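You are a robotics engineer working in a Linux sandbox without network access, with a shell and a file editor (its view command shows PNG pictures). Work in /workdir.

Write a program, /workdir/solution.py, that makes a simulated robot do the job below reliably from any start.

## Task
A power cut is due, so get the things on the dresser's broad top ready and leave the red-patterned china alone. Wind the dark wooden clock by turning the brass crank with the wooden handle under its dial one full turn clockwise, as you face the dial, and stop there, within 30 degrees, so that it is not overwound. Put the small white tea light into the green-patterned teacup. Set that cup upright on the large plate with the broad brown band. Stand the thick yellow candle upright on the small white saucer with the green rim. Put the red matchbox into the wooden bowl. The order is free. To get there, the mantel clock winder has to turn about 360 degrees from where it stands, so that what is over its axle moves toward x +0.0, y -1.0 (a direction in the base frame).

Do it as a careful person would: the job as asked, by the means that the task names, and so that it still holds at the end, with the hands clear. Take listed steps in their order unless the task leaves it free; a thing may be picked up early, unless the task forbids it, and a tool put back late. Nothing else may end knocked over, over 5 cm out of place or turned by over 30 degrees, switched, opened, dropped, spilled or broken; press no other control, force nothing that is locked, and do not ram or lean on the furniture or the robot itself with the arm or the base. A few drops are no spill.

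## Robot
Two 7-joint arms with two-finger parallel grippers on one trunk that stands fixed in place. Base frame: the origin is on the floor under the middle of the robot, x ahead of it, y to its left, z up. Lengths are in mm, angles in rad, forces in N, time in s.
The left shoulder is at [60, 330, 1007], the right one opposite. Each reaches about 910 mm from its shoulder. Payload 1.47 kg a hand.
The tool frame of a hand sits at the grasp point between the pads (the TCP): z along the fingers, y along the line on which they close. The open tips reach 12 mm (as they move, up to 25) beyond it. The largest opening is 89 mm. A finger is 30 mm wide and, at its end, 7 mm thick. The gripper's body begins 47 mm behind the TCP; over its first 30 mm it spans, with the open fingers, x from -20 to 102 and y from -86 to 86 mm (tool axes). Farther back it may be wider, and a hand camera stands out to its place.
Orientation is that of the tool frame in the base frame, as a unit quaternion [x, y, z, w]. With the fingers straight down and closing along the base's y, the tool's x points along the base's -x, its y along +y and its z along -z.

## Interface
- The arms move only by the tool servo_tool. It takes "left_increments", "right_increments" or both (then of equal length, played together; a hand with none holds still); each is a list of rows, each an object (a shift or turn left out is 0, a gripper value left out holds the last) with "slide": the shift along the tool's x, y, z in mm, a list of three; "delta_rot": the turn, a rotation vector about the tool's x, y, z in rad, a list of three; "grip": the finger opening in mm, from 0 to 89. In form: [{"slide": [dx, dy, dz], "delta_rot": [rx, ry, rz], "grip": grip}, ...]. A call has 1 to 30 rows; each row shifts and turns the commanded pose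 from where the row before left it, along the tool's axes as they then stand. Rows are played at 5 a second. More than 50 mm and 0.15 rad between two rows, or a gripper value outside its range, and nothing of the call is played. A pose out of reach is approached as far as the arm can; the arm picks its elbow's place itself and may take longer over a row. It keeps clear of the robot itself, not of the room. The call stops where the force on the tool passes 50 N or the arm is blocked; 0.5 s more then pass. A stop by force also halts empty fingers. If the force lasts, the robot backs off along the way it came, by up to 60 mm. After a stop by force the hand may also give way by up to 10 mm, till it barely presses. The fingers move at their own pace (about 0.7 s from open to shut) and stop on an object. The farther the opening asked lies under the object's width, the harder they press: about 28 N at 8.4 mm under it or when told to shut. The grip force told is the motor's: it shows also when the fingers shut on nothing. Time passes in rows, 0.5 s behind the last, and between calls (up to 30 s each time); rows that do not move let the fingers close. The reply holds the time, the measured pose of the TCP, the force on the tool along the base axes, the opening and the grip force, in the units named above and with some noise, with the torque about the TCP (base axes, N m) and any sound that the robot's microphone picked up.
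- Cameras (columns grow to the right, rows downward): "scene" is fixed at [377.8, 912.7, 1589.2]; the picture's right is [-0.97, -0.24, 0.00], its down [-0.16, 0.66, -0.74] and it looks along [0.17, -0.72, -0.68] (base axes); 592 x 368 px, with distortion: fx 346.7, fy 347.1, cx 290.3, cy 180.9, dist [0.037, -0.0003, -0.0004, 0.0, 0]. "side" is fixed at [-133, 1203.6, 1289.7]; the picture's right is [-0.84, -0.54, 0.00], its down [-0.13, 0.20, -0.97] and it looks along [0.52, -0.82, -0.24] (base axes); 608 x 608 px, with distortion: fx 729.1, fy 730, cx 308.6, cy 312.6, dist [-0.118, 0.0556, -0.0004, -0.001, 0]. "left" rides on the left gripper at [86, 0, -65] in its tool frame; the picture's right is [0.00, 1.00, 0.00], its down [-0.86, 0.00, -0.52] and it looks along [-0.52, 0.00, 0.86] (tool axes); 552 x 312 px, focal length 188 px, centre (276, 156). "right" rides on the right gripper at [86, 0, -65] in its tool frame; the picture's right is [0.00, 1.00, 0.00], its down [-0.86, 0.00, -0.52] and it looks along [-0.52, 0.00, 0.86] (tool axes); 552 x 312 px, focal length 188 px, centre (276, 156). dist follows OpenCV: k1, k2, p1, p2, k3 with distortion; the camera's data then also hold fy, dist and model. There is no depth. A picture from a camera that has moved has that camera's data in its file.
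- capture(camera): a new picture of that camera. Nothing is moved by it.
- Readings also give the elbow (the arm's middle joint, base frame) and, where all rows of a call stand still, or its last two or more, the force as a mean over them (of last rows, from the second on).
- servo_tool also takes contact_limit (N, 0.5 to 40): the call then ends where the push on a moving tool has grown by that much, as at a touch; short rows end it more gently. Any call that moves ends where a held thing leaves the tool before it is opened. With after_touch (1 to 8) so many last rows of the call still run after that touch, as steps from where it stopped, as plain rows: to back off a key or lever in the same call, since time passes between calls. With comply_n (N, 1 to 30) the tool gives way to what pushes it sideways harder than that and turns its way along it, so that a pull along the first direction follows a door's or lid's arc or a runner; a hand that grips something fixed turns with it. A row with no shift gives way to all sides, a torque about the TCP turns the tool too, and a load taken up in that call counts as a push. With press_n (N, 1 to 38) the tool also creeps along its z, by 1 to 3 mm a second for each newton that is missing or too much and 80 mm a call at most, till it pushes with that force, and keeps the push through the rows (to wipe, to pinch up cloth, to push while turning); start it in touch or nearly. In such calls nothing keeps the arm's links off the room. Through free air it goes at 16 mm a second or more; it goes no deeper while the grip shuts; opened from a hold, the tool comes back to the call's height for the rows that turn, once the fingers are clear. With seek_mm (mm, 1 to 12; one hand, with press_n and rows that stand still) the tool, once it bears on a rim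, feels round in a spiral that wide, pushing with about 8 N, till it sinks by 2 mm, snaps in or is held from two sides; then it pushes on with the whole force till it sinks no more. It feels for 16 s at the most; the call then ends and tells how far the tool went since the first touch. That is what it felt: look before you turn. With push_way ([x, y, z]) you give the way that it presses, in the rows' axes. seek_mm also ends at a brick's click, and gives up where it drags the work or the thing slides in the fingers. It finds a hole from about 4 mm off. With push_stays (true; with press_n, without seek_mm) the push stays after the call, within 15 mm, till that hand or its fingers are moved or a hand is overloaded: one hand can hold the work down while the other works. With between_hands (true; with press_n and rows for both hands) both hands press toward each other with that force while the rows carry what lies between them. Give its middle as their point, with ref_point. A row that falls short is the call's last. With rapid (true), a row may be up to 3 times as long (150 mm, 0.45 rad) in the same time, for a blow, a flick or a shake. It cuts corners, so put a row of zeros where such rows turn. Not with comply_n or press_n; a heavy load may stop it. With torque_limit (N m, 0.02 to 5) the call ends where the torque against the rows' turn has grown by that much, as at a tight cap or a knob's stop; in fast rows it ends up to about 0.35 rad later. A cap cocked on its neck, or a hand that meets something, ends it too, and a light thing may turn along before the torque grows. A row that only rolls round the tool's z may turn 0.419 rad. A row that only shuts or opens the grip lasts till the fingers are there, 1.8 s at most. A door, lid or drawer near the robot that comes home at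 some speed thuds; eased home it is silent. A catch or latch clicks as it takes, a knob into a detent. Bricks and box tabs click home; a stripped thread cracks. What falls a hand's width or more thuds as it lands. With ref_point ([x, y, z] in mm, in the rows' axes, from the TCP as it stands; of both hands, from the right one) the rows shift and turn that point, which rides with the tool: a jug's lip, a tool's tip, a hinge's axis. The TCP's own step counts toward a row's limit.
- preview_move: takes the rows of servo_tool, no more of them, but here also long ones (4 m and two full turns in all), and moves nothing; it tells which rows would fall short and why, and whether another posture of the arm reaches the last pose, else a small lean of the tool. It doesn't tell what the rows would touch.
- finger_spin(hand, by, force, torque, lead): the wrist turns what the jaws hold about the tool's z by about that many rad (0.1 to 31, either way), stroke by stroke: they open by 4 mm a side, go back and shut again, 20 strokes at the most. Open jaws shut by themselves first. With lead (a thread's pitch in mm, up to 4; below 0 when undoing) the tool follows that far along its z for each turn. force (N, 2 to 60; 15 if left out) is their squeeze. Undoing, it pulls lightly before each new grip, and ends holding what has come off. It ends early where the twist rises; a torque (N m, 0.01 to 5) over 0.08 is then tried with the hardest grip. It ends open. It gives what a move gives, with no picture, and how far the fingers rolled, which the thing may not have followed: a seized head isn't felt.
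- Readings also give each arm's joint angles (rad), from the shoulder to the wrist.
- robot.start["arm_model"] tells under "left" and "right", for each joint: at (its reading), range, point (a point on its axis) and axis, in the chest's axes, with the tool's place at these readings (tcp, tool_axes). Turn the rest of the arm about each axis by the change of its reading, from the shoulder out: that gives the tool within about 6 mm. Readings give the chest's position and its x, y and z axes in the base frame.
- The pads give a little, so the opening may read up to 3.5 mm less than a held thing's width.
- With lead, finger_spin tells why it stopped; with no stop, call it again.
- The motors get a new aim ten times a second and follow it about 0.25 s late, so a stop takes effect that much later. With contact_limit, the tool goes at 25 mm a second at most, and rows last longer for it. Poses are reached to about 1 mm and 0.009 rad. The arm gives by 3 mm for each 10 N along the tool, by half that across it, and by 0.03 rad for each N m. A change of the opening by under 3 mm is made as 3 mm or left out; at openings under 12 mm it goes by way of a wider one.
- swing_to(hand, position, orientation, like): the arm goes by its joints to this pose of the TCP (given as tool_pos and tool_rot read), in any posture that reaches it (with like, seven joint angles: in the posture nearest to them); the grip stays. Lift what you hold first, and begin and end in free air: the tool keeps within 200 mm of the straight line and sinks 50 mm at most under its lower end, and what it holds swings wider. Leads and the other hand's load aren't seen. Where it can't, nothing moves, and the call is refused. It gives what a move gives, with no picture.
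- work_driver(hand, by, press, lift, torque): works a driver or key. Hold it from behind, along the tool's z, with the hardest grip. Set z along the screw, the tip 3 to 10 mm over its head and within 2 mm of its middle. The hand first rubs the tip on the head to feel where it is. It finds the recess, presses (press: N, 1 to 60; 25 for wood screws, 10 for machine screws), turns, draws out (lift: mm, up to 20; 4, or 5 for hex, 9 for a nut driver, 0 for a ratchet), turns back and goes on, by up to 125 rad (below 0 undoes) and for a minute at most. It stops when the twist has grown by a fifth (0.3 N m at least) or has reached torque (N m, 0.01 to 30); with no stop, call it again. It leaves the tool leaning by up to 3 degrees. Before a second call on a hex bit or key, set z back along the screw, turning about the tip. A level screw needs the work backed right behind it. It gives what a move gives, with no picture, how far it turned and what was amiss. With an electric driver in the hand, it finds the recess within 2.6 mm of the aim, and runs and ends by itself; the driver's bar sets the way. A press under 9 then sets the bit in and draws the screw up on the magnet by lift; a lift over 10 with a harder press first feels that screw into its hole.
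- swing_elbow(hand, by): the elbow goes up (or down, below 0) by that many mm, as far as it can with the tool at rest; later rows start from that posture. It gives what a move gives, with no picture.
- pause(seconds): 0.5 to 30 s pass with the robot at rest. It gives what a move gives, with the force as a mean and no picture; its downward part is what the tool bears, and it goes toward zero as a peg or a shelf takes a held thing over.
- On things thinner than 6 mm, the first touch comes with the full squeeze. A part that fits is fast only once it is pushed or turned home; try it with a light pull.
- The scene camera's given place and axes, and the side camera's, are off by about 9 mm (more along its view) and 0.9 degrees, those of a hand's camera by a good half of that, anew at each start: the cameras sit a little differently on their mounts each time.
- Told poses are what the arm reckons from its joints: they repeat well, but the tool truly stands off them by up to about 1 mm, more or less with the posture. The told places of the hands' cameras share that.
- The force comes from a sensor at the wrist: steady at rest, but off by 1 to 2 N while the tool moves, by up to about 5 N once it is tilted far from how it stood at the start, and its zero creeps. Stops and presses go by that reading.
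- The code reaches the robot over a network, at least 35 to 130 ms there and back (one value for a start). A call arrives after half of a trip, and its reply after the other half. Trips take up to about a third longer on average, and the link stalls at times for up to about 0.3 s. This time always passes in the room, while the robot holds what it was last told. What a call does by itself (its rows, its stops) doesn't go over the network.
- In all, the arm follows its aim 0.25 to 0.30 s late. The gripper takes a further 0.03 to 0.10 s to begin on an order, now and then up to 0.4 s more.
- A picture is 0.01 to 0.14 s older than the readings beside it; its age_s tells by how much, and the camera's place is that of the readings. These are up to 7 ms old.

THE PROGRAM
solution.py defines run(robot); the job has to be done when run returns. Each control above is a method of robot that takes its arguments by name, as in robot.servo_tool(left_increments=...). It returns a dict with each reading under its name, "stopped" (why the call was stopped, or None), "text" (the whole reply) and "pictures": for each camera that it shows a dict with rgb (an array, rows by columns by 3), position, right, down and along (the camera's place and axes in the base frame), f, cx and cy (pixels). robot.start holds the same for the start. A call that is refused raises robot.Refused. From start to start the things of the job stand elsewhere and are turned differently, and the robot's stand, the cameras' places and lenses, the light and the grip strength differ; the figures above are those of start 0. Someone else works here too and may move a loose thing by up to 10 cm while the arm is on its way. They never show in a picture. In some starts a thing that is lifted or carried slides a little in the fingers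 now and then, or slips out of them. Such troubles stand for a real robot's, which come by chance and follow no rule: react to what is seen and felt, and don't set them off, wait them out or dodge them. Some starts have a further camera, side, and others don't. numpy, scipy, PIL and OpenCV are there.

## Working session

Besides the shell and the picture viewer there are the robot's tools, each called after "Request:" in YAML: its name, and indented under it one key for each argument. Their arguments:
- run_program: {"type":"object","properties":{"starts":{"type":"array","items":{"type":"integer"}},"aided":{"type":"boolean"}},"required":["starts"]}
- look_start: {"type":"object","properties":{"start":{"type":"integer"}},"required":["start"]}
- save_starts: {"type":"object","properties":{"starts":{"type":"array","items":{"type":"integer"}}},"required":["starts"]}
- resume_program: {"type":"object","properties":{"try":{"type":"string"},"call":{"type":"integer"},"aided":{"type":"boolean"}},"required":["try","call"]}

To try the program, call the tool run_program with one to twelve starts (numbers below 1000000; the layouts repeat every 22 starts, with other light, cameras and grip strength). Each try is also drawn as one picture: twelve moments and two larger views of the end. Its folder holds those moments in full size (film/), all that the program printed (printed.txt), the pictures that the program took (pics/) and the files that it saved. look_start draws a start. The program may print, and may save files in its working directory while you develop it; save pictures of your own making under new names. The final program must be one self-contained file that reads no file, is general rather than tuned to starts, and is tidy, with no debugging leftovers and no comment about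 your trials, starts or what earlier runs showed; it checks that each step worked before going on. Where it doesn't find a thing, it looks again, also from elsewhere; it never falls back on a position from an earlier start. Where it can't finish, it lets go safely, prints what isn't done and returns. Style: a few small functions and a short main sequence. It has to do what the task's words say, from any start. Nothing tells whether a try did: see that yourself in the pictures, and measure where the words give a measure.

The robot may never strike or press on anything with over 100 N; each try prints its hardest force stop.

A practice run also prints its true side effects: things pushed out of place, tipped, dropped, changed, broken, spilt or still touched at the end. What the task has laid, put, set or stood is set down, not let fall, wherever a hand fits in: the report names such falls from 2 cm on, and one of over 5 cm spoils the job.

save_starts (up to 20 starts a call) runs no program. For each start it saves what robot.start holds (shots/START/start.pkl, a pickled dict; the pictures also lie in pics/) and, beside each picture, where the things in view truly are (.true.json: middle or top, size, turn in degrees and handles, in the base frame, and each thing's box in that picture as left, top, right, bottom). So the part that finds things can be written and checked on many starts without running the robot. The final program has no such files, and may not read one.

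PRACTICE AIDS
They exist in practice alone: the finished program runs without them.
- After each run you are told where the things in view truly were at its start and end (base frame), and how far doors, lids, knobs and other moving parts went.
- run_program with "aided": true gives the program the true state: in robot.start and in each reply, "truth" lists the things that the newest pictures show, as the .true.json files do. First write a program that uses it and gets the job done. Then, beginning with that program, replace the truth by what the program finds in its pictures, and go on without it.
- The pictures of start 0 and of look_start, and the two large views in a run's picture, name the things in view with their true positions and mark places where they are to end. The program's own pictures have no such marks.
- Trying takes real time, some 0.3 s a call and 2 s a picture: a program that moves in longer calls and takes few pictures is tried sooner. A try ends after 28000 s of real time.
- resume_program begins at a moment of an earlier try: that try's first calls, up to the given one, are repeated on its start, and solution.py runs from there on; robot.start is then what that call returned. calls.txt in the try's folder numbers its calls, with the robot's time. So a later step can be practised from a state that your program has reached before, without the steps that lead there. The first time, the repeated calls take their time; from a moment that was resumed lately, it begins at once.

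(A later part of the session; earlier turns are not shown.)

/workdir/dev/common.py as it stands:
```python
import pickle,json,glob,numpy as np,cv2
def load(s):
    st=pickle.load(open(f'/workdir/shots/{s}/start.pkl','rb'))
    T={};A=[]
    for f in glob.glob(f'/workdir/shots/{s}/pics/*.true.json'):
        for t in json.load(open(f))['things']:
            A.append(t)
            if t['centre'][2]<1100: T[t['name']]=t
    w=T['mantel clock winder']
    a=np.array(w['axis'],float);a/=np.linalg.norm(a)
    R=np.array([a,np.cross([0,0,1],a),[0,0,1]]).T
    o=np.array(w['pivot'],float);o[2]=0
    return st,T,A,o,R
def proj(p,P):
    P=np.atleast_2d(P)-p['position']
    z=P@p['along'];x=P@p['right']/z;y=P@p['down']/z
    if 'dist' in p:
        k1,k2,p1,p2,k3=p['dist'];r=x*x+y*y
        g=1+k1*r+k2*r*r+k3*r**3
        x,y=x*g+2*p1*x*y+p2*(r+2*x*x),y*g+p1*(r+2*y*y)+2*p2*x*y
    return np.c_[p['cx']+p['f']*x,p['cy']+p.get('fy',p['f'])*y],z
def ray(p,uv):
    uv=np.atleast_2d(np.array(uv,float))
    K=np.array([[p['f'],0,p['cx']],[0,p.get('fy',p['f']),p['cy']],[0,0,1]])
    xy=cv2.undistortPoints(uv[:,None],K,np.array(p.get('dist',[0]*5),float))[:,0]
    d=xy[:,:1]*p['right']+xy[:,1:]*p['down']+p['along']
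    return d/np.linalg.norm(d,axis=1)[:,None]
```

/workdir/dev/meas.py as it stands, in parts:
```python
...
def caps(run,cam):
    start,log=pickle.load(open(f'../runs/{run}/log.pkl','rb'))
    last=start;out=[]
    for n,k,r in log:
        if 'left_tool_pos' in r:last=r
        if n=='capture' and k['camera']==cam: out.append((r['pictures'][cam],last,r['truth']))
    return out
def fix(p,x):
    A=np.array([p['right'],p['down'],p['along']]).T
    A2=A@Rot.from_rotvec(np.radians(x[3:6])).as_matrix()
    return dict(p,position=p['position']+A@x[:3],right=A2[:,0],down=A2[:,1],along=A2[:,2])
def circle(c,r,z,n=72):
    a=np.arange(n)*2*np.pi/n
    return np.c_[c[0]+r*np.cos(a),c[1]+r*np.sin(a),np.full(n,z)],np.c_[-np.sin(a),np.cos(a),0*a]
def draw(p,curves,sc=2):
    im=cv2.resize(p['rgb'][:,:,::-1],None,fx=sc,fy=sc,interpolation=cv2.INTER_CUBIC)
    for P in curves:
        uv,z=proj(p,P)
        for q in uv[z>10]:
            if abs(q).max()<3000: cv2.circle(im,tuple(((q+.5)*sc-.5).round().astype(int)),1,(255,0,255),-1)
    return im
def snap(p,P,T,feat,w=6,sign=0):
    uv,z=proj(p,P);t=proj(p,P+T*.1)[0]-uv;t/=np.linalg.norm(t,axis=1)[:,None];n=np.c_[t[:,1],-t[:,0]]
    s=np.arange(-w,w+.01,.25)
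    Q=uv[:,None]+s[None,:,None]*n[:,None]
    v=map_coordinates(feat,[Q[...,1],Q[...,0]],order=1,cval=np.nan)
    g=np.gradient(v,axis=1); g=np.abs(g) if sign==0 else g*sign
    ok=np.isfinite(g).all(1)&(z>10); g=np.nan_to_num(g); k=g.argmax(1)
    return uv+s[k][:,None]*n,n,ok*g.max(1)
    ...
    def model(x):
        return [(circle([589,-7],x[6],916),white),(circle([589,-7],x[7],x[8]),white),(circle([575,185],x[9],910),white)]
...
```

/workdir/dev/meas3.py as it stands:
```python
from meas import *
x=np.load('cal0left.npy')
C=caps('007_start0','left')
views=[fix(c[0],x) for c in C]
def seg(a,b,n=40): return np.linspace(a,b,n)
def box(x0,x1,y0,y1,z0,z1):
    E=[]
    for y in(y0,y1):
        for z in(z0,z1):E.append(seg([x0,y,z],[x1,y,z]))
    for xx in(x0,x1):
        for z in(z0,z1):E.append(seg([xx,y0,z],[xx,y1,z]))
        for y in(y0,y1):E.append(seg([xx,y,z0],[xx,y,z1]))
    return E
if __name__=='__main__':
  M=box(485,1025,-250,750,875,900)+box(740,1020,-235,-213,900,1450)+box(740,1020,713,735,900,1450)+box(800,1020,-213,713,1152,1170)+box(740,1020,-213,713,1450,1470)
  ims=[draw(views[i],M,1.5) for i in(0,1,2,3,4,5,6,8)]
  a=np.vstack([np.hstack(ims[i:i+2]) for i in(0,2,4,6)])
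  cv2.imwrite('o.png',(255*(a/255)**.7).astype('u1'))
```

View /workdir/dev/o.png

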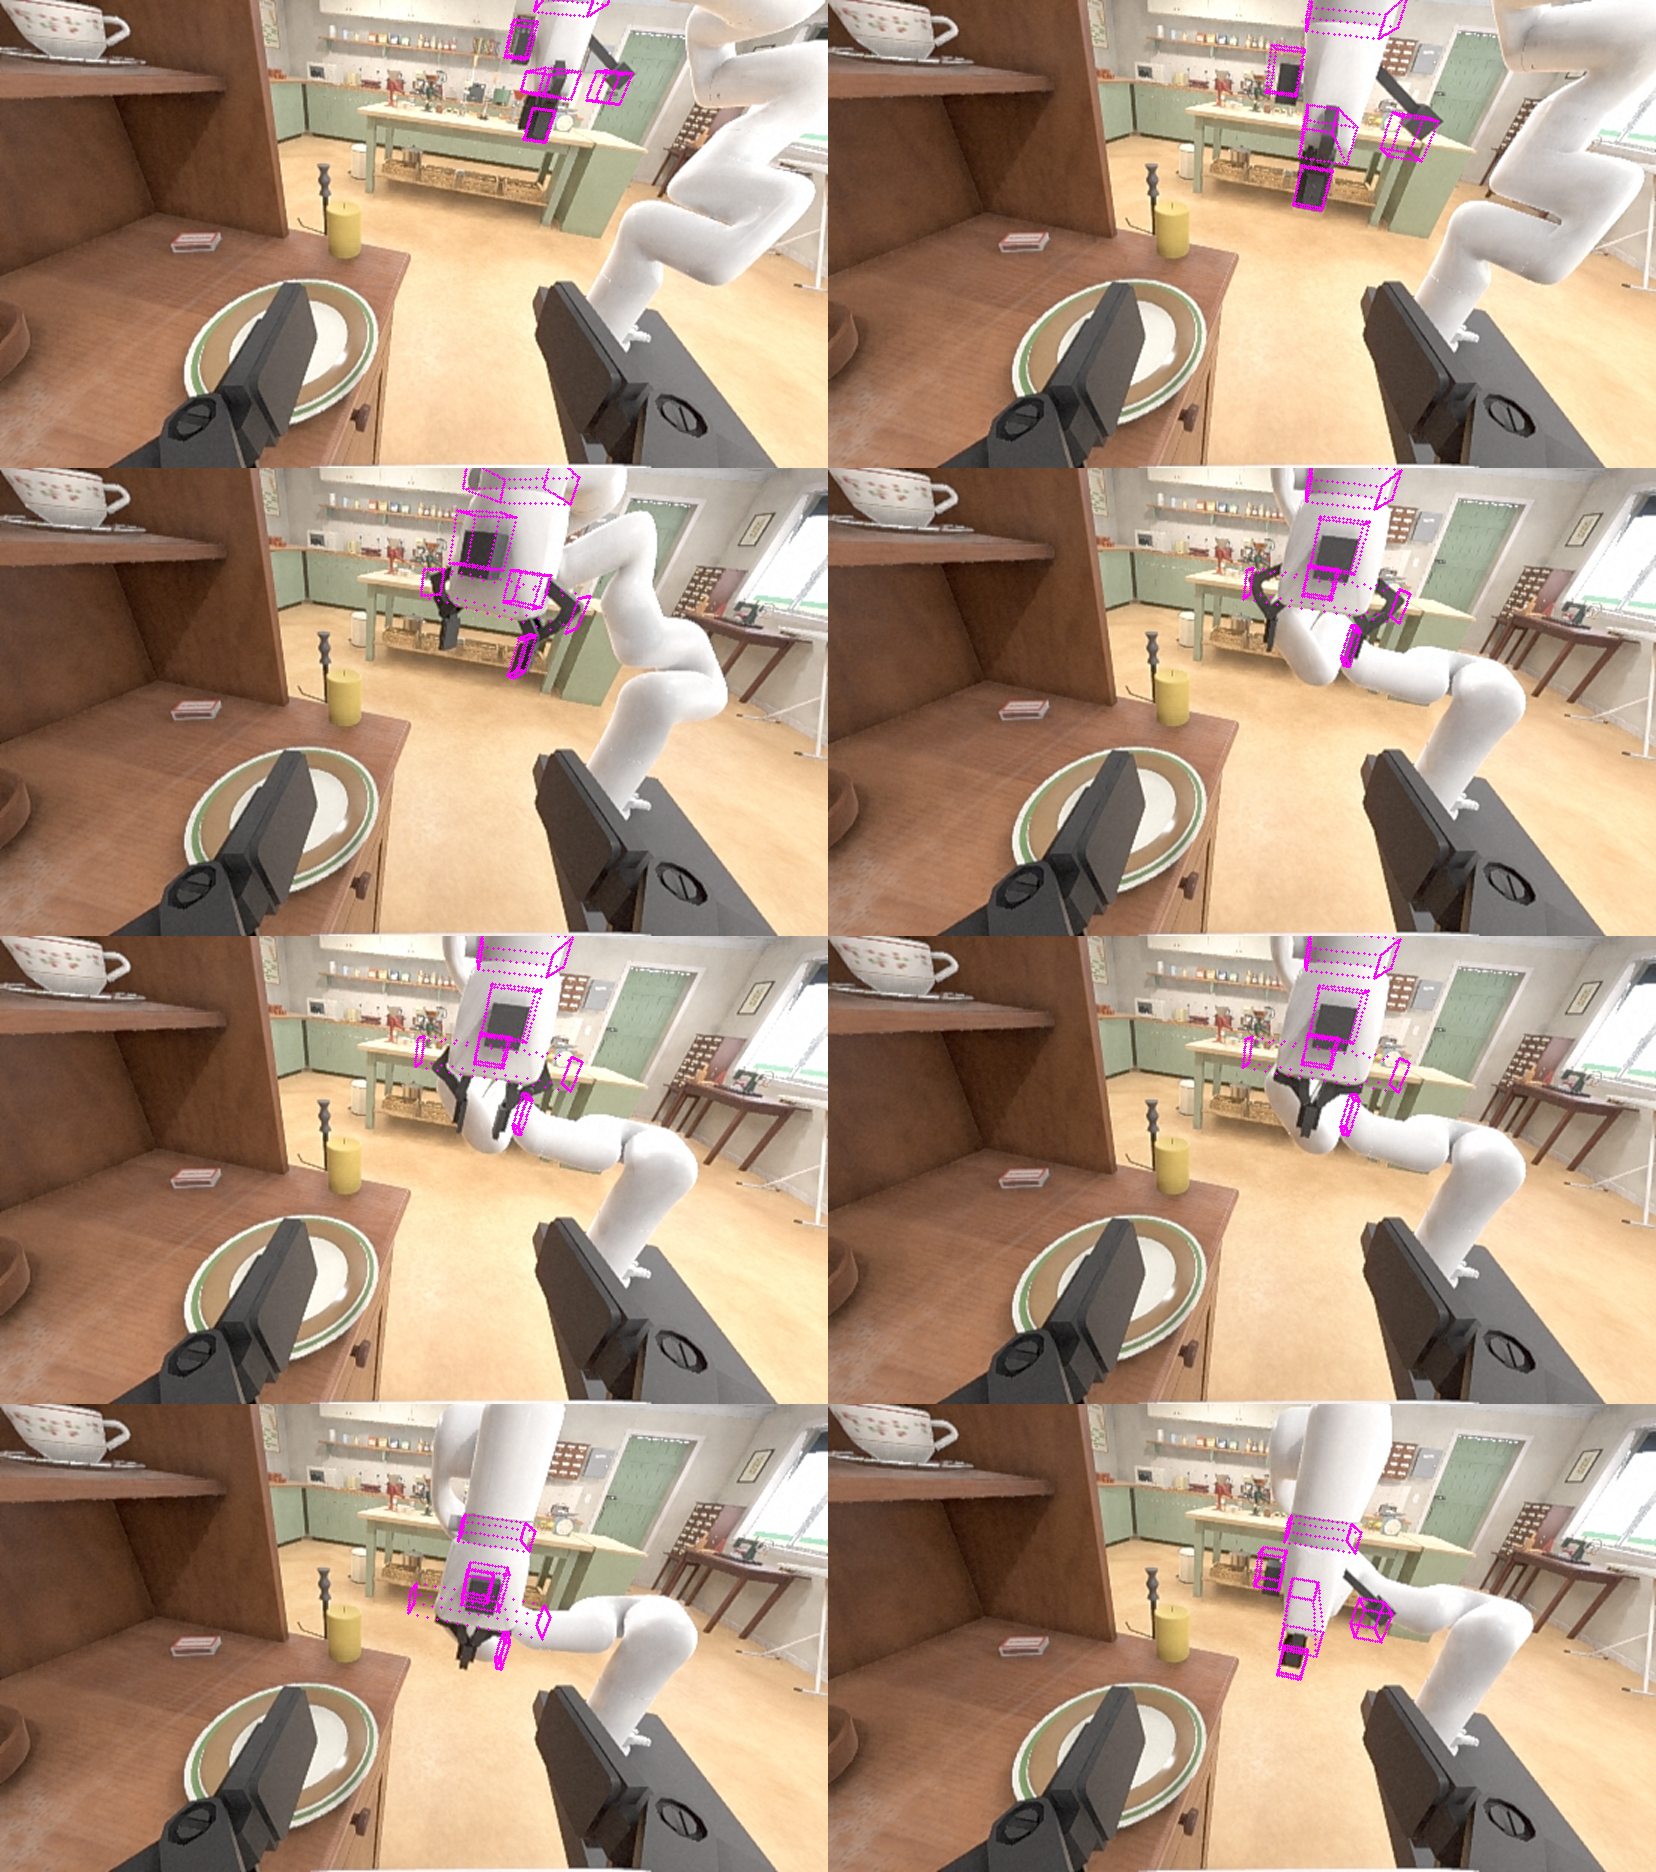

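```bash
cd /workdir/dev; cat > kin0.py <<'E'
import numpy as np,pickle
from scipy.spatial.transform import Rotation as Rot
class Arm:
    def __init__(s,start,name):
        m=start['arm_model'][name]; c=np.array(start['chest position'])
        s.at=np.array(m['at']); s.point=np.array(m['point'])+c; s.axis=np.array(m['axis']); s.axis/=np.linalg.norm(s.axis,axis=1)[:,None]
        s.tcp=np.array(m['tcp'])+c; s.rot=Rot.from_matrix(np.array(m['tool_axes']).T).as_matrix()
    def fk(s,q):
        R=np.eye(3);t=np.zeros(3);P=[];A=[]
        for j in range(7):
            P.append(R@s.point[j]+t);A.append(R@s.axis[j])
            Q=Rot.from_rotvec(s.axis[j]*(q[j]-s.at[j])).as_matrix()
            t=t+R@(s.point[j]-Q@s.point[j]);R=R@Q
        p=R@s.tcp+t;P=np.array(P);A=np.array(A)
        return p,R@s.rot,np.vstack([np.cross(A,p-P).T,A.T*300])
if __name__=='__main__':
  for run in('003_start0','006_start0','005_start0'):
    start,log=pickle.load(open(f'../runs/{run}/log.pkl','rb'))
    last=start
    for n,k,r in log:
        if n=='servo_tool':
            h='left' if 'left_increments' in k else 'right'; a=Arm(start,h)
            q=np.array(last[h+'_joint angles']);q0=q.copy();p,R,_=a.fk(q)
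            for row in k[h+'_increments']:
                for i in range(4):
                    p=p+R@np.array(row.get('slide',[0,0,0]))/4; R=R@Rot.from_rotvec(np.array(row.get('delta_rot',[0,0,0]))/4).as_matrix()
                    for it in range(2):
                        p1,R1,J=a.fk(q); q=q+np.linalg.pinv(J)@np.r_[p-p1,300*Rot.from_matrix(R@R1.T).as_rotvec()]
            q1=np.array(r[h+'_joint angles']); p1,R1,_=a.fk(q1)
            if not r['stopped'] and abs(q1-q0).max()>.15: print(h,len(k[h+'_increments']),q1,(q1-q).round(2),np.linalg.norm(p1-r[h+'_tool_pos']).round(1))
        if 'left_tool_pos' in r:last=r
E
python3 kin0.py
```

```text
left 3 [-1.299 -0.531  0.517  1.923  0.255  1.686  2.33 ] [ 0.02  0.01 -0.01 -0.   -0.01 -0.    0.01] 0.4
left 2 [-1.126 -0.394  0.368  2.47   0.724  0.773  1.922] [ 0.01 -0.   -0.    0.   -0.01 -0.01  0.01] 0.6
left 5 [-1.22  -0.768  0.632  2.519  0.571  0.979  2.754] [ 0.01 -0.01 -0.01  0.01 -0.   -0.   -0.  ] 0.1
left 5 [-1.162 -0.524  0.768  2.133  0.361  1.414  2.613] [-0.02  0.01  0.01 -0.01  0.    0.   -0.  ] 0.6
left 4 [-1.503 -0.316  1.433  2.079  0.346  1.136  2.909] [-0.12 -0.14  0.06 -0.01  0.15  0.04 -0.12] 0.4
left 2 [-1.44  -0.394  1.292  1.962  0.393  1.306  2.868] [-0.03 -0.05  0.    0.01  0.05  0.01 -0.04] 0.6
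right 8 [ 0.632 -0.415 -0.291  1.899 -0.115  1.644 -2.787] [-0.01  0.    0.01  0.    0.01  0.   -0.  ] 0.7
left 4 [-1.789 -0.653  1.672  1.607  0.648  1.485  2.986] [ 0.02 -0.14 -0.12 -0.02  0.14  0.08 -0.08] 0.3
left 6 [-0.944 -0.883  1.227  2.44   1.176  0.588  2.697] [-0.02 -0.06 -0.   -0.01  0.06  0.06 -0.04] 0.8
left 6 [-2.028 -0.869  1.862  1.435  1.072  0.869  2.705] [ 0.   -0.   -0.01  0.    0.    0.    0.  ] 0.6
left 10 [-1.415 -0.593  0.916  1.766  0.476  1.74   2.628] [ 0.03 -0.01 -0.02  0.05  0.   -0.03 -0.02] 0.4
right 9 [ 0.665  0.552 -0.187  1.11   0.096  1.491 -2.642] [-0.02  0.    0.03 -0.01 -0.01  0.01  0.01] 0.6
right 6 [ 0.557 -0.155 -0.291  2.082 -0.169  0.869 -2.787] [-0.04 -0.    0.03  0.01  0.01 -0.01 -0.  ] 0.6
right 4 [ 0.628  0.023 -0.159  1.873 -0.321  0.798 -2.506] [-0.01  0.    0.01 -0.   -0.    0.   -0.01] 0.7
right 5 [ 0.506  0.621 -0.223  1.332 -0.126  0.634 -2.697] [ 0.04  0.   -0.05  0.    0.05  0.   -0.03] 0.7
right 5 [ 0.674  0.017 -0.208  1.887 -0.323  0.78  -2.499] [-0.03 -0.01  0.03  0.02 -0.01 -0.02  0.01] 0.3
right 6 [ 0.581 -0.421  0.042  2.464 -1.63   0.569 -1.241] [ 0.06 -0.   -0.05 -0.01  0.02  0.02 -0.03] 0.6
right 9 [ 0.632 -0.654 -0.382  2.033 -0.229  1.724 -2.854] [-0.01 -0.   -0.    0.    0.   -0.   -0.  ] 0.5
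left 7 [-0.047  0.915  0.365  0.457 -0.29   1.785  0.112] [ 0.29  0.38 -0.06 -0.81 -0.13  0.33 -0.15] 0.8
left 3 [-0.166  0.77   0.382  1.042 -0.269  1.375  0.164] [ 0.03  0.01 -0.04 -0.03  0.02  0.02 -0.02] 1.0
left 3 [-0.091  0.806  0.34   0.716 -0.246  1.642  0.133] [-0.01 -0.04 -0.01  0.07  0.01 -0.04  0.01] 0.5
left 6 [-0.34  -0.075  0.365  1.934  0.026  1.276  0.01 ] [ 0.02  0.   -0.02 -0.01 -0.01  0.   -0.  ] 0.3
left 5 [-0.323  0.003  0.365  2.149 -0.003  0.991  0.038] [ 0.01  0.   -0.   -0.   -0.    0.   -0.  ] 0.2
left 5 [-0.319 -0.068  0.351  2.004  0.023  1.201  0.026] [ 0.01 -0.   -0.01  0.   -0.   -0.    0.  ] 0.1
left 7 [-0.143  0.208  0.466  1.696 -0.094  1.255  0.337] [ 0.01 -0.01 -0.01  0.    0.01 -0.01 -0.01] 0.2
left 5 [-0.185  0.213  0.524  1.628 -0.112  1.33   0.358] [ 0.01 -0.   -0.01  0.    0.   -0.    0.  ] 0.6
left 2 [-0.169  0.211  0.503  1.628 -0.106  1.33   0.527] [ 0.  0. -0. -0. -0.  0.  0.] 0.6
left 8 [-0.166  0.246  0.485  1.803 -0.122  1.121  0.538] [ 0.   -0.   -0.01  0.    0.01 -0.   -0.  ] 1.1
left 10 [ 0.237  0.6    0.501  1.227 -0.279  1.377  0.885] [ 0.01 -0.01 -0.02  0.02  0.01 -0.01 -0.01] 0.7
left 7 [ 0.288  0.648  0.518  0.96  -0.307  1.6    0.876] [ 0.01 -0.   -0.02  0.    0.01 -0.   -0.01] 0.5
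left 9 [-0.297 -0.208  0.258  1.874  0.059  1.466 -0.045] [ 0.03 -0.02 -0.03  0.02  0.   -0.    0.01] 0.8
left 6 [-0.449 -0.515 -0.033  1.99  -0.023  1.67  -0.485] [-0.03  0.01  0.02 -0.01  0.01  0.   -0.01] 0.3
right 4 [ 0.438  0.335 -0.316  1.302  0.103  1.522  0.133] [-0.01 -0.    0.01 -0.   -0.    0.    0.  ] 1.0
right 6 [ 0.508  0.342 -0.368  1.614  0.131  1.211  0.119] [-0.01  0.    0.01 -0.01 -0.    0.    0.01] 1.1
right 6 [ 0.483  0.332 -0.365  1.372  0.115  1.463  0.126] [-0.01 -0.    0.01 -0.   -0.01  0.    0.  ] 1.1
right 14 [ 0.665  0.927 -0.188  0.375  0.161  1.84   0.593] [  4.01   8.98   1.9   -4.55  22.95  -5.2  -18.76] 0.6
right 14 [ 0.731  0.737 -0.185  0.862  0.127  1.546  0.59 ] [ 0.1  -0.49 -0.    0.92 -0.06 -0.42 -0.05] 0.5
right 10 [ 0.707  0.962 -0.148  0.419  0.127  1.759  0.646] [  70.4    12.64  171.15   32.39 -187.15   53.89  -40.55] 0.5
right 6 [ 0.59   0.15  -0.202  1.737 -0.122  0.747  0.293] [-0.27 -0.02  0.3   0.01 -0.08 -0.01  0.05] 0.4
left 2 [ 0.304 -1.204 -1.091  2.89   1.41  -0.098 -2.416] [-0.03  0.06  0.01 -0.    0.01  0.06  0.  ] 0.9
left 7 [ 0.787 -1.536 -1.251  2.819  1.004 -0.613 -2.199] [ 0.01 -0.01 -0.    0.   -0.01 -0.01  0.01] 0.5
left 6 [ 0.677 -1.285 -1.354  2.634  1.103 -0.237 -2.307] [-0.    0.01 -0.   -0.   -0.01  0.01  0.01] 0.7
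left 6 [ 0.637 -1.141 -1.318  2.595  1.168 -0.117 -2.281] [-0.    0.02 -0.   -0.   -0.01  0.02  0.01] 0.2
left 6 [ 0.606 -1.166 -1.063  2.683  1.304 -0.246 -2.206] [ 0.03 -0.03 -0.   -0.02  0.06 -0.03 -0.08] 0.4
left 6 [ 0.695 -1.311 -1.089  2.765  1.161 -0.436 -2.124] [ 0.    0.    0.    0.01 -0.02 -0.01  0.02] 0.2
left 3 [ 0.604 -1.157 -1.059  2.69   1.288 -0.248 -2.178] [-0.01  0.02  0.   -0.01  0.    0.02  0.01] 0.5
left 5 [ 0.681 -1.293 -1.089  2.761  1.171 -0.405 -2.129] [-0.01  0.01  0.    0.    0.    0.01 -0.  ] 0.5
left 3 [ 0.044 -1.094 -0.925  2.964  1.197  0.112 -2.1  ] [ 0.02 -0.02 -0.01  0.01 -0.01 -0.03 -0.01] 0.4
```

```bash
cd /workdir/dev; cat > meas5.py <<'E'
from meas import *
from meas3 import box,seg
x=np.load('cal0left.npy')
C3=caps('003_start0','left');C5=caps('005_start0','left');C7=caps('007_start0','left');C6=caps('006_start0','left')
def vcircle(X,y,z,r,n=48):
    a=np.arange(n)*2*np.pi/n
    return np.c_[np.full(n,X),y+r*np.cos(a),z+r*np.sin(a)],np.c_[0*a,-np.sin(a),np.cos(a)]
def fit(model,v,views,feat,ws=(10,8,6,4,3,2,2),th=.02):
    v=np.array(v,float)
    for w in ws:
        obs=[]
        for p in views:
            q=fix(p,x);P,T=model(v);uv,n,g=snap(q,P,T,feat(p),w);ok=g>th;obs.append((q,ok,uv[ok],n[ok]))
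        s=least_squares(lambda v:np.concatenate([((proj(q,model(v)[0][ok])[0]-uv)*n).sum(1) for q,ok,uv,n in obs if ok.any()]),v,loss='cauchy',f_scale=w/4);v=s.x
    print(v.round(1),np.median(abs(s.fun)).round(2),len(s.fun));return v
d=fit(lambda v:vcircle(*v),[533,580,1055,68],[c[0] for c in C3[:5]+C5[:2]],lum)
cup=fit(lambda v:circle(v,v[2],v[3]),[573,185,37,961],[c[0] for c in C3[3:8]+C7[:1]],white)
bowl=fit(lambda v:circle(v,v[2],v[3]),[876,141,76,946],[c[0] for c in [C7[i] for i in(0,1,3,7,8,9,10)]+C3[8:9]],lum,th=.002)
M=[vcircle(*d)[0]]+[vcircle(X,580,z,r,20)[0] for X,z,r in [(533,974,9),(512,974,9),(503,944,6.5),(470,944,11),(448,944,12.5),(433,944,7)]]+box(520,640,430,730,900,922)+box(535,625,490,670,922,1055)
M+=[circle(cup,cup[2],cup[3])[0],circle(cup,33,935)[0],circle(cup,20,908)[0],circle(bowl,bowl[2],bowl[3])[0],circle(bowl,58,902)[0],circle([715,500],33,925,24)[0],circle([715,500],27,1026,24)[0]]
def crop(p,c,w=110,h=78,sc=2.5):
    q=fix(p,x);im=draw(q,M,sc);u,v=(proj(q,c)[0][0]*sc).astype(int);im=cv2.copyMakeBorder(im,600,600,600,600,0)
    return im[v+600-195:v+600+195,u+600-275:u+600+275]
ims=[crop(C3[1][0],[500,580,990]),crop(C3[3][0],[500,580,970]),crop(C3[4][0],[490,580,960]),crop(C5[0][0],[490,580,960]),crop(C3[7][0],[573,185,930]),crop(C7[0][0],[573,185,930]),crop(C7[8][0],[876,141,930]),crop(C3[8][0],[876,141,930]),crop(C7[0][0],[715,500,980])]
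a=np.vstack([np.hstack(ims[i:i+3]) for i in(0,3,6)])
cv2.imwrite('o.png',(255*(a/255)**.7).astype('u1'))
E
python3 meas5.py
```

```text
[ 529.6  578.8 1062.5   68.8] 0.27 163
[574.8 183.2  38.9 963.7] 0.47 180
[873.7 141.5  74.7 949.5] 0.5 520
```

View /workdir/dev/o.png

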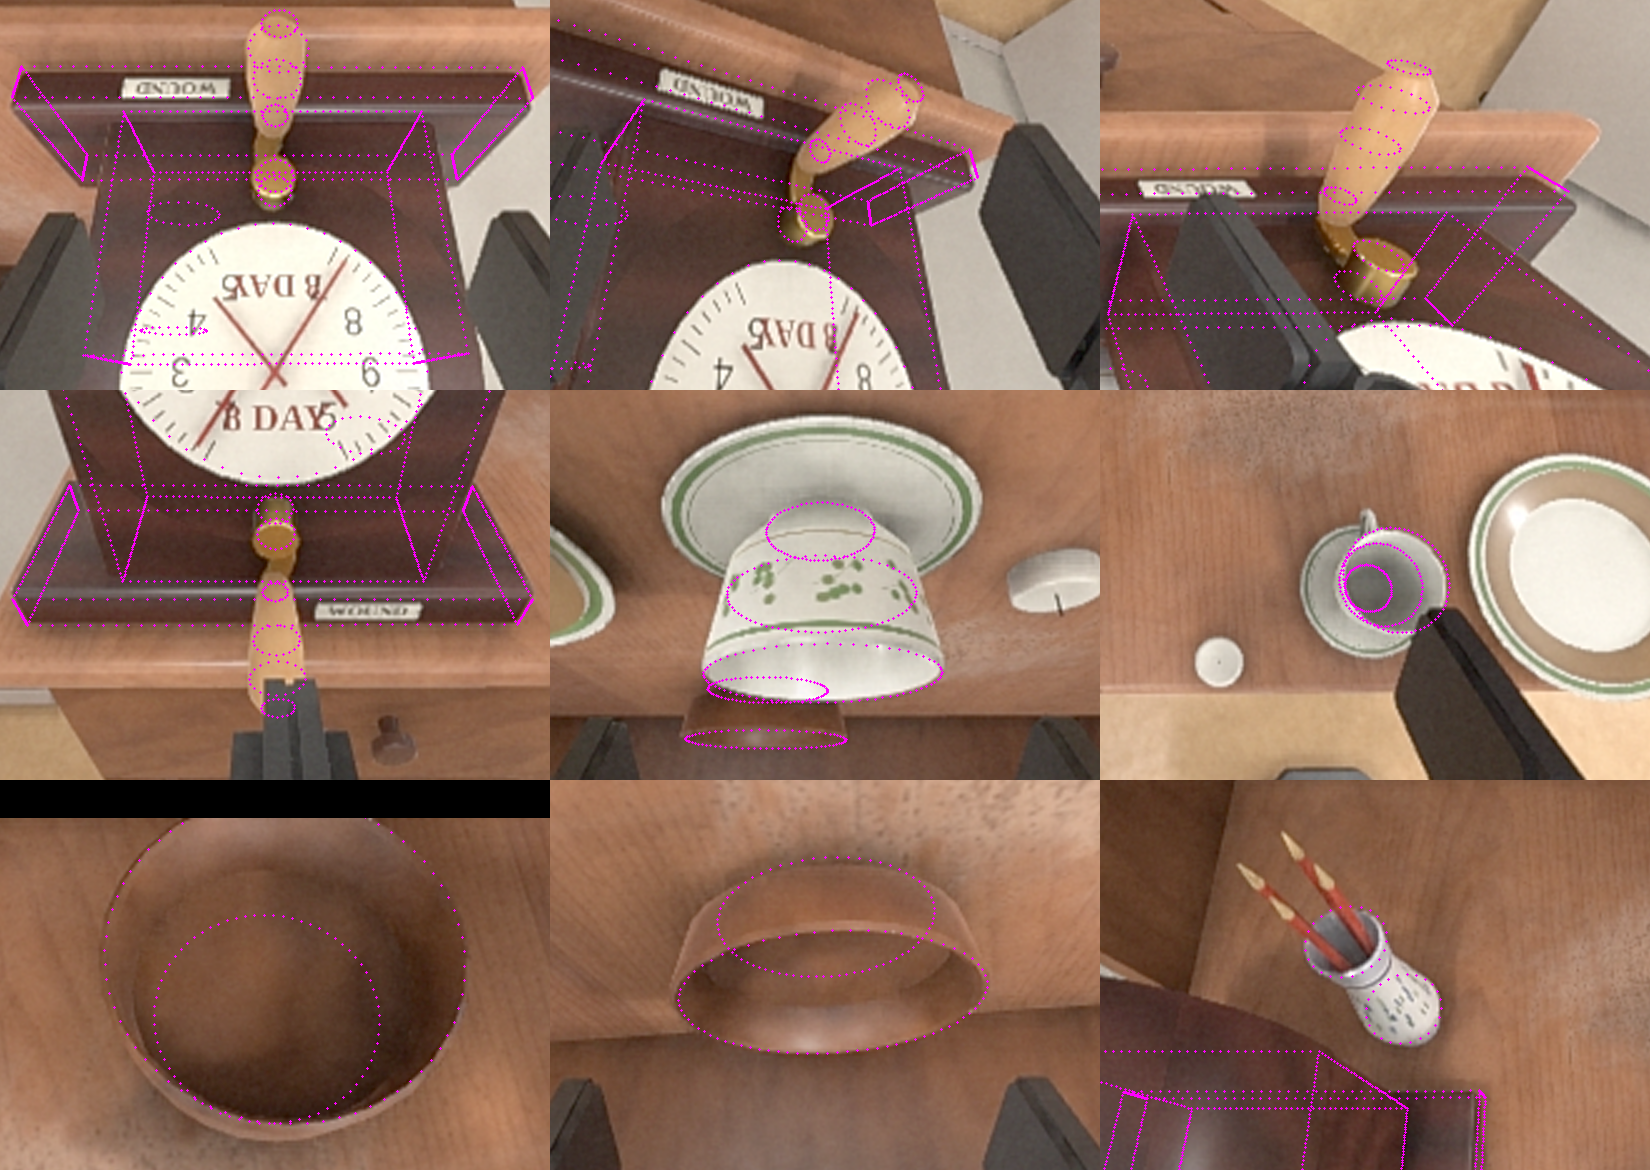

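```bash
cd /workdir; ls; ls dev runs shots; cat dev/common.py dev/base0.py dev/kin0.py
```

```text
dev
pics
runs
shots
solution.py
start0
dev:
base0.py
cal0left.npy
common.py
fing.py
kin0.py
left_a.png
list.py
list2.py
meas.py
meas2.py
meas3.py
meas4.py
meas5.py
mont.py
o.png
o2.png
ortho.py
right_a.png
scene_a.png
scene_b.png
sheet.py
side_a.png

runs:
003_start0
004_start0
005_start0
006_start0
007_start0

shots:
0
1
10
11
12
13
14
15
16
17
18
19
2
20
21
22
23
3
4
44
5
6
7
8
9
import pickle,json,glob,numpy as np,cv2
def load(s):
    st=pickle.load(open(f'/workdir/shots/{s}/start.pkl','rb'))
    T={};A=[]
    for f in glob.glob(f'/workdir/shots/{s}/pics/*.true.json'):
        for t in json.load(open(f))['things']:
            A.append(t)
            if t['centre'][2]<1100: T[t['name']]=t
    w=T['mantel clock winder']
    a=np.array(w['axis'],float);a/=np.linalg.norm(a)
    R=np.array([a,np.cross([0,0,1],a),[0,0,1]]).T
    o=np.array(w['pivot'],float);o[2]=0
    return st,T,A,o,R
def proj(p,P):
    P=np.atleast_2d(P)-p['position']
    z=P@p['along'];x=P@p['right']/z;y=P@p['down']/z
    if 'dist' in p:
        k1,k2,p1,p2,k3=p['dist'];r=x*x+y*y
        g=1+k1*r+k2*r*r+k3*r**3
        x,y=x*g+2*p1*x*y+p2*(r+2*x*x),y*g+p1*(r+2*y*y)+2*p2*x*y
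    return np.c_[p['cx']+p['f']*x,p['cy']+p.get('fy',p['f'])*y],z
def ray(p,uv):
    uv=np.atleast_2d(np.array(uv,float))
    K=np.array([[p['f'],0,p['cx']],[0,p.get('fy',p['f']),p['cy']],[0,0,1]])
    xy=cv2.undistortPoints(uv[:,None],K,np.array(p.get('dist',[0]*5),float))[:,0]
    d=xy[:,:1]*p['right']+xy[:,1:]*p['down']+p['along']
    return d/np.linalg.norm(d,axis=1)[:,None]
import numpy as np, pickle, time
from scipy.spatial.transform import Rotation as Rot
def pose(r,h): return np.array(r[h+'_tool_pos'],float),Rot.from_quat(r[h+'_tool_rot']).as_matrix()
def facing(az,tilt,roll=0):
    return Rot.from_euler('ZYZ',[az,180-tilt,roll],degrees=True).as_matrix()
class B:
    def __init__(s,robot):
        s.robot=robot; s.r=robot.start; s.log=[]
        s.cmd={h:pose(s.r,h) for h in('left','right')}
    def call(s,name,**k):
        t=time.time()
        r=getattr(s.robot,name)(**k)
        s.log.append((name,k,r))
        if 'left_tool_pos' in r or 'right_tool_pos' in r: s.r={**s.r,**r}
        print('##',name,round(time.time()-t,1),'t',r.get('t'),'stopped',r.get('stopped'),list(r.get('pictures',{})))
        return r
    def rows(s,h,poses,start=None):
        p0,R0=start or pose(s.r,h); out=[]
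        for p,R in poses:
            out.append({'slide':(R0.T@(p-p0)).tolist(),'delta_rot':Rot.from_matrix(R0.T@R).as_rotvec().tolist()}); p0,R0=p,R
        return out
    def go(s,h,p,R=None,step=40,grip=None,**k):
        p0,R0=pose(s.r,h); p=np.array(p,float)
        if R is None:R=R0
        w=Rot.from_matrix(R0.T@R).as_rotvec()
        n=max(1,int(np.ceil(max(np.linalg.norm(p-p0)/step,np.linalg.norm(w)/0.13))))
        rows=s.rows(h,[(p0+(p-p0)*i/n,R0@Rot.from_rotvec(w*i/n).as_matrix()) for i in range(1,n+1)])
        if grip is not None: rows[0]['grip']=grip
        for i in range(0,n,30): r=s.call('servo_tool',**{h+'_increments':rows[i:i+30]},**k)
        q,Q=pose(s.r,h); print('   err',(q-p).round(1),Rot.from_matrix(R.T@Q).as_rotvec().round(3),s.r[h+'_joint angles'],s.r[h+'_ft_force'],s.r[h+'_grip_width'])
        return r
    def grip(s,h,g):
        r=s.call('servo_tool',**{h+'_increments':[{'grip':g}]}); print('   grip',g,r[h+'_grip_width'],r[h+'_finger_force'],r[h+'_ft_force']); return r
    def save(s): pickle.dump((s.robot.start,s.log),open('log.pkl','wb'))
import numpy as np,pickle
from scipy.spatial.transform import Rotation as Rot
class Arm:
    def __init__(s,start,name):
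        m=start['arm_model'][name]; c=np.array(start['chest position'])
        s.at=np.array(m['at']); s.point=np.array(m['point'])+c; s.axis=np.array(m['axis']); s.axis/=np.linalg.norm(s.axis,axis=1)[:,None]
        s.tcp=np.array(m['tcp'])+c; s.rot=Rot.from_matrix(np.array(m['tool_axes']).T).as_matrix()
    def fk(s,q):
        R=np.eye(3);t=np.zeros(3);P=[];A=[]
        for j in range(7):
            P.append(R@s.point[j]+t);A.append(R@s.axis[j])
            Q=Rot.from_rotvec(s.axis[j]*(q[j]-s.at[j])).as_matrix()
            t=t+R@(s.point[j]-Q@s.point[j]);R=R@Q
        p=R@s.tcp+t;P=np.array(P);A=np.array(A)
        return p,R@s.rot,np.vstack([np.cross(A,p-P).T,A.T*300])
if __name__=='__main__':
  for run in('003_start0','006_start0','005_start0'):
    start,log=pickle.load(open(f'../runs/{run}/log.pkl','rb'))
    last=start
    for n,k,r in log:
        if n=='servo_tool':
            h='left' if 'left_increments' in k else 'right'; a=Arm(start,h)
            q=np.array(last[h+'_joint angles']);q0=q.copy();p,R,_=a.fk(q)
            for row in k[h+'_increments']:
                for i in range(4):
                    p=p+R@np.array(row.get('slide',[0,0,0]))/4; R=R@Rot.from_rotvec(np.array(row.get('delta_rot',[0,0,0]))/4).as_matrix()
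                    for it in range(2):
                        p1,R1,J=a.fk(q); q=q+np.linalg.pinv(J)@np.r_[p-p1,300*Rot.from_matrix(R@R1.T).as_rotvec()]
            q1=np.array(r[h+'_joint angles']); p1,R1,_=a.fk(q1)
            if not r['stopped'] and abs(q1-q0).max()>.15: print(h,len(k[h+'_increments']),q1,(q1-q).round(2),np.linalg.norm(p1-r[h+'_tool_pos']).round(1))
        if 'left_tool_pos' in r:last=r
```

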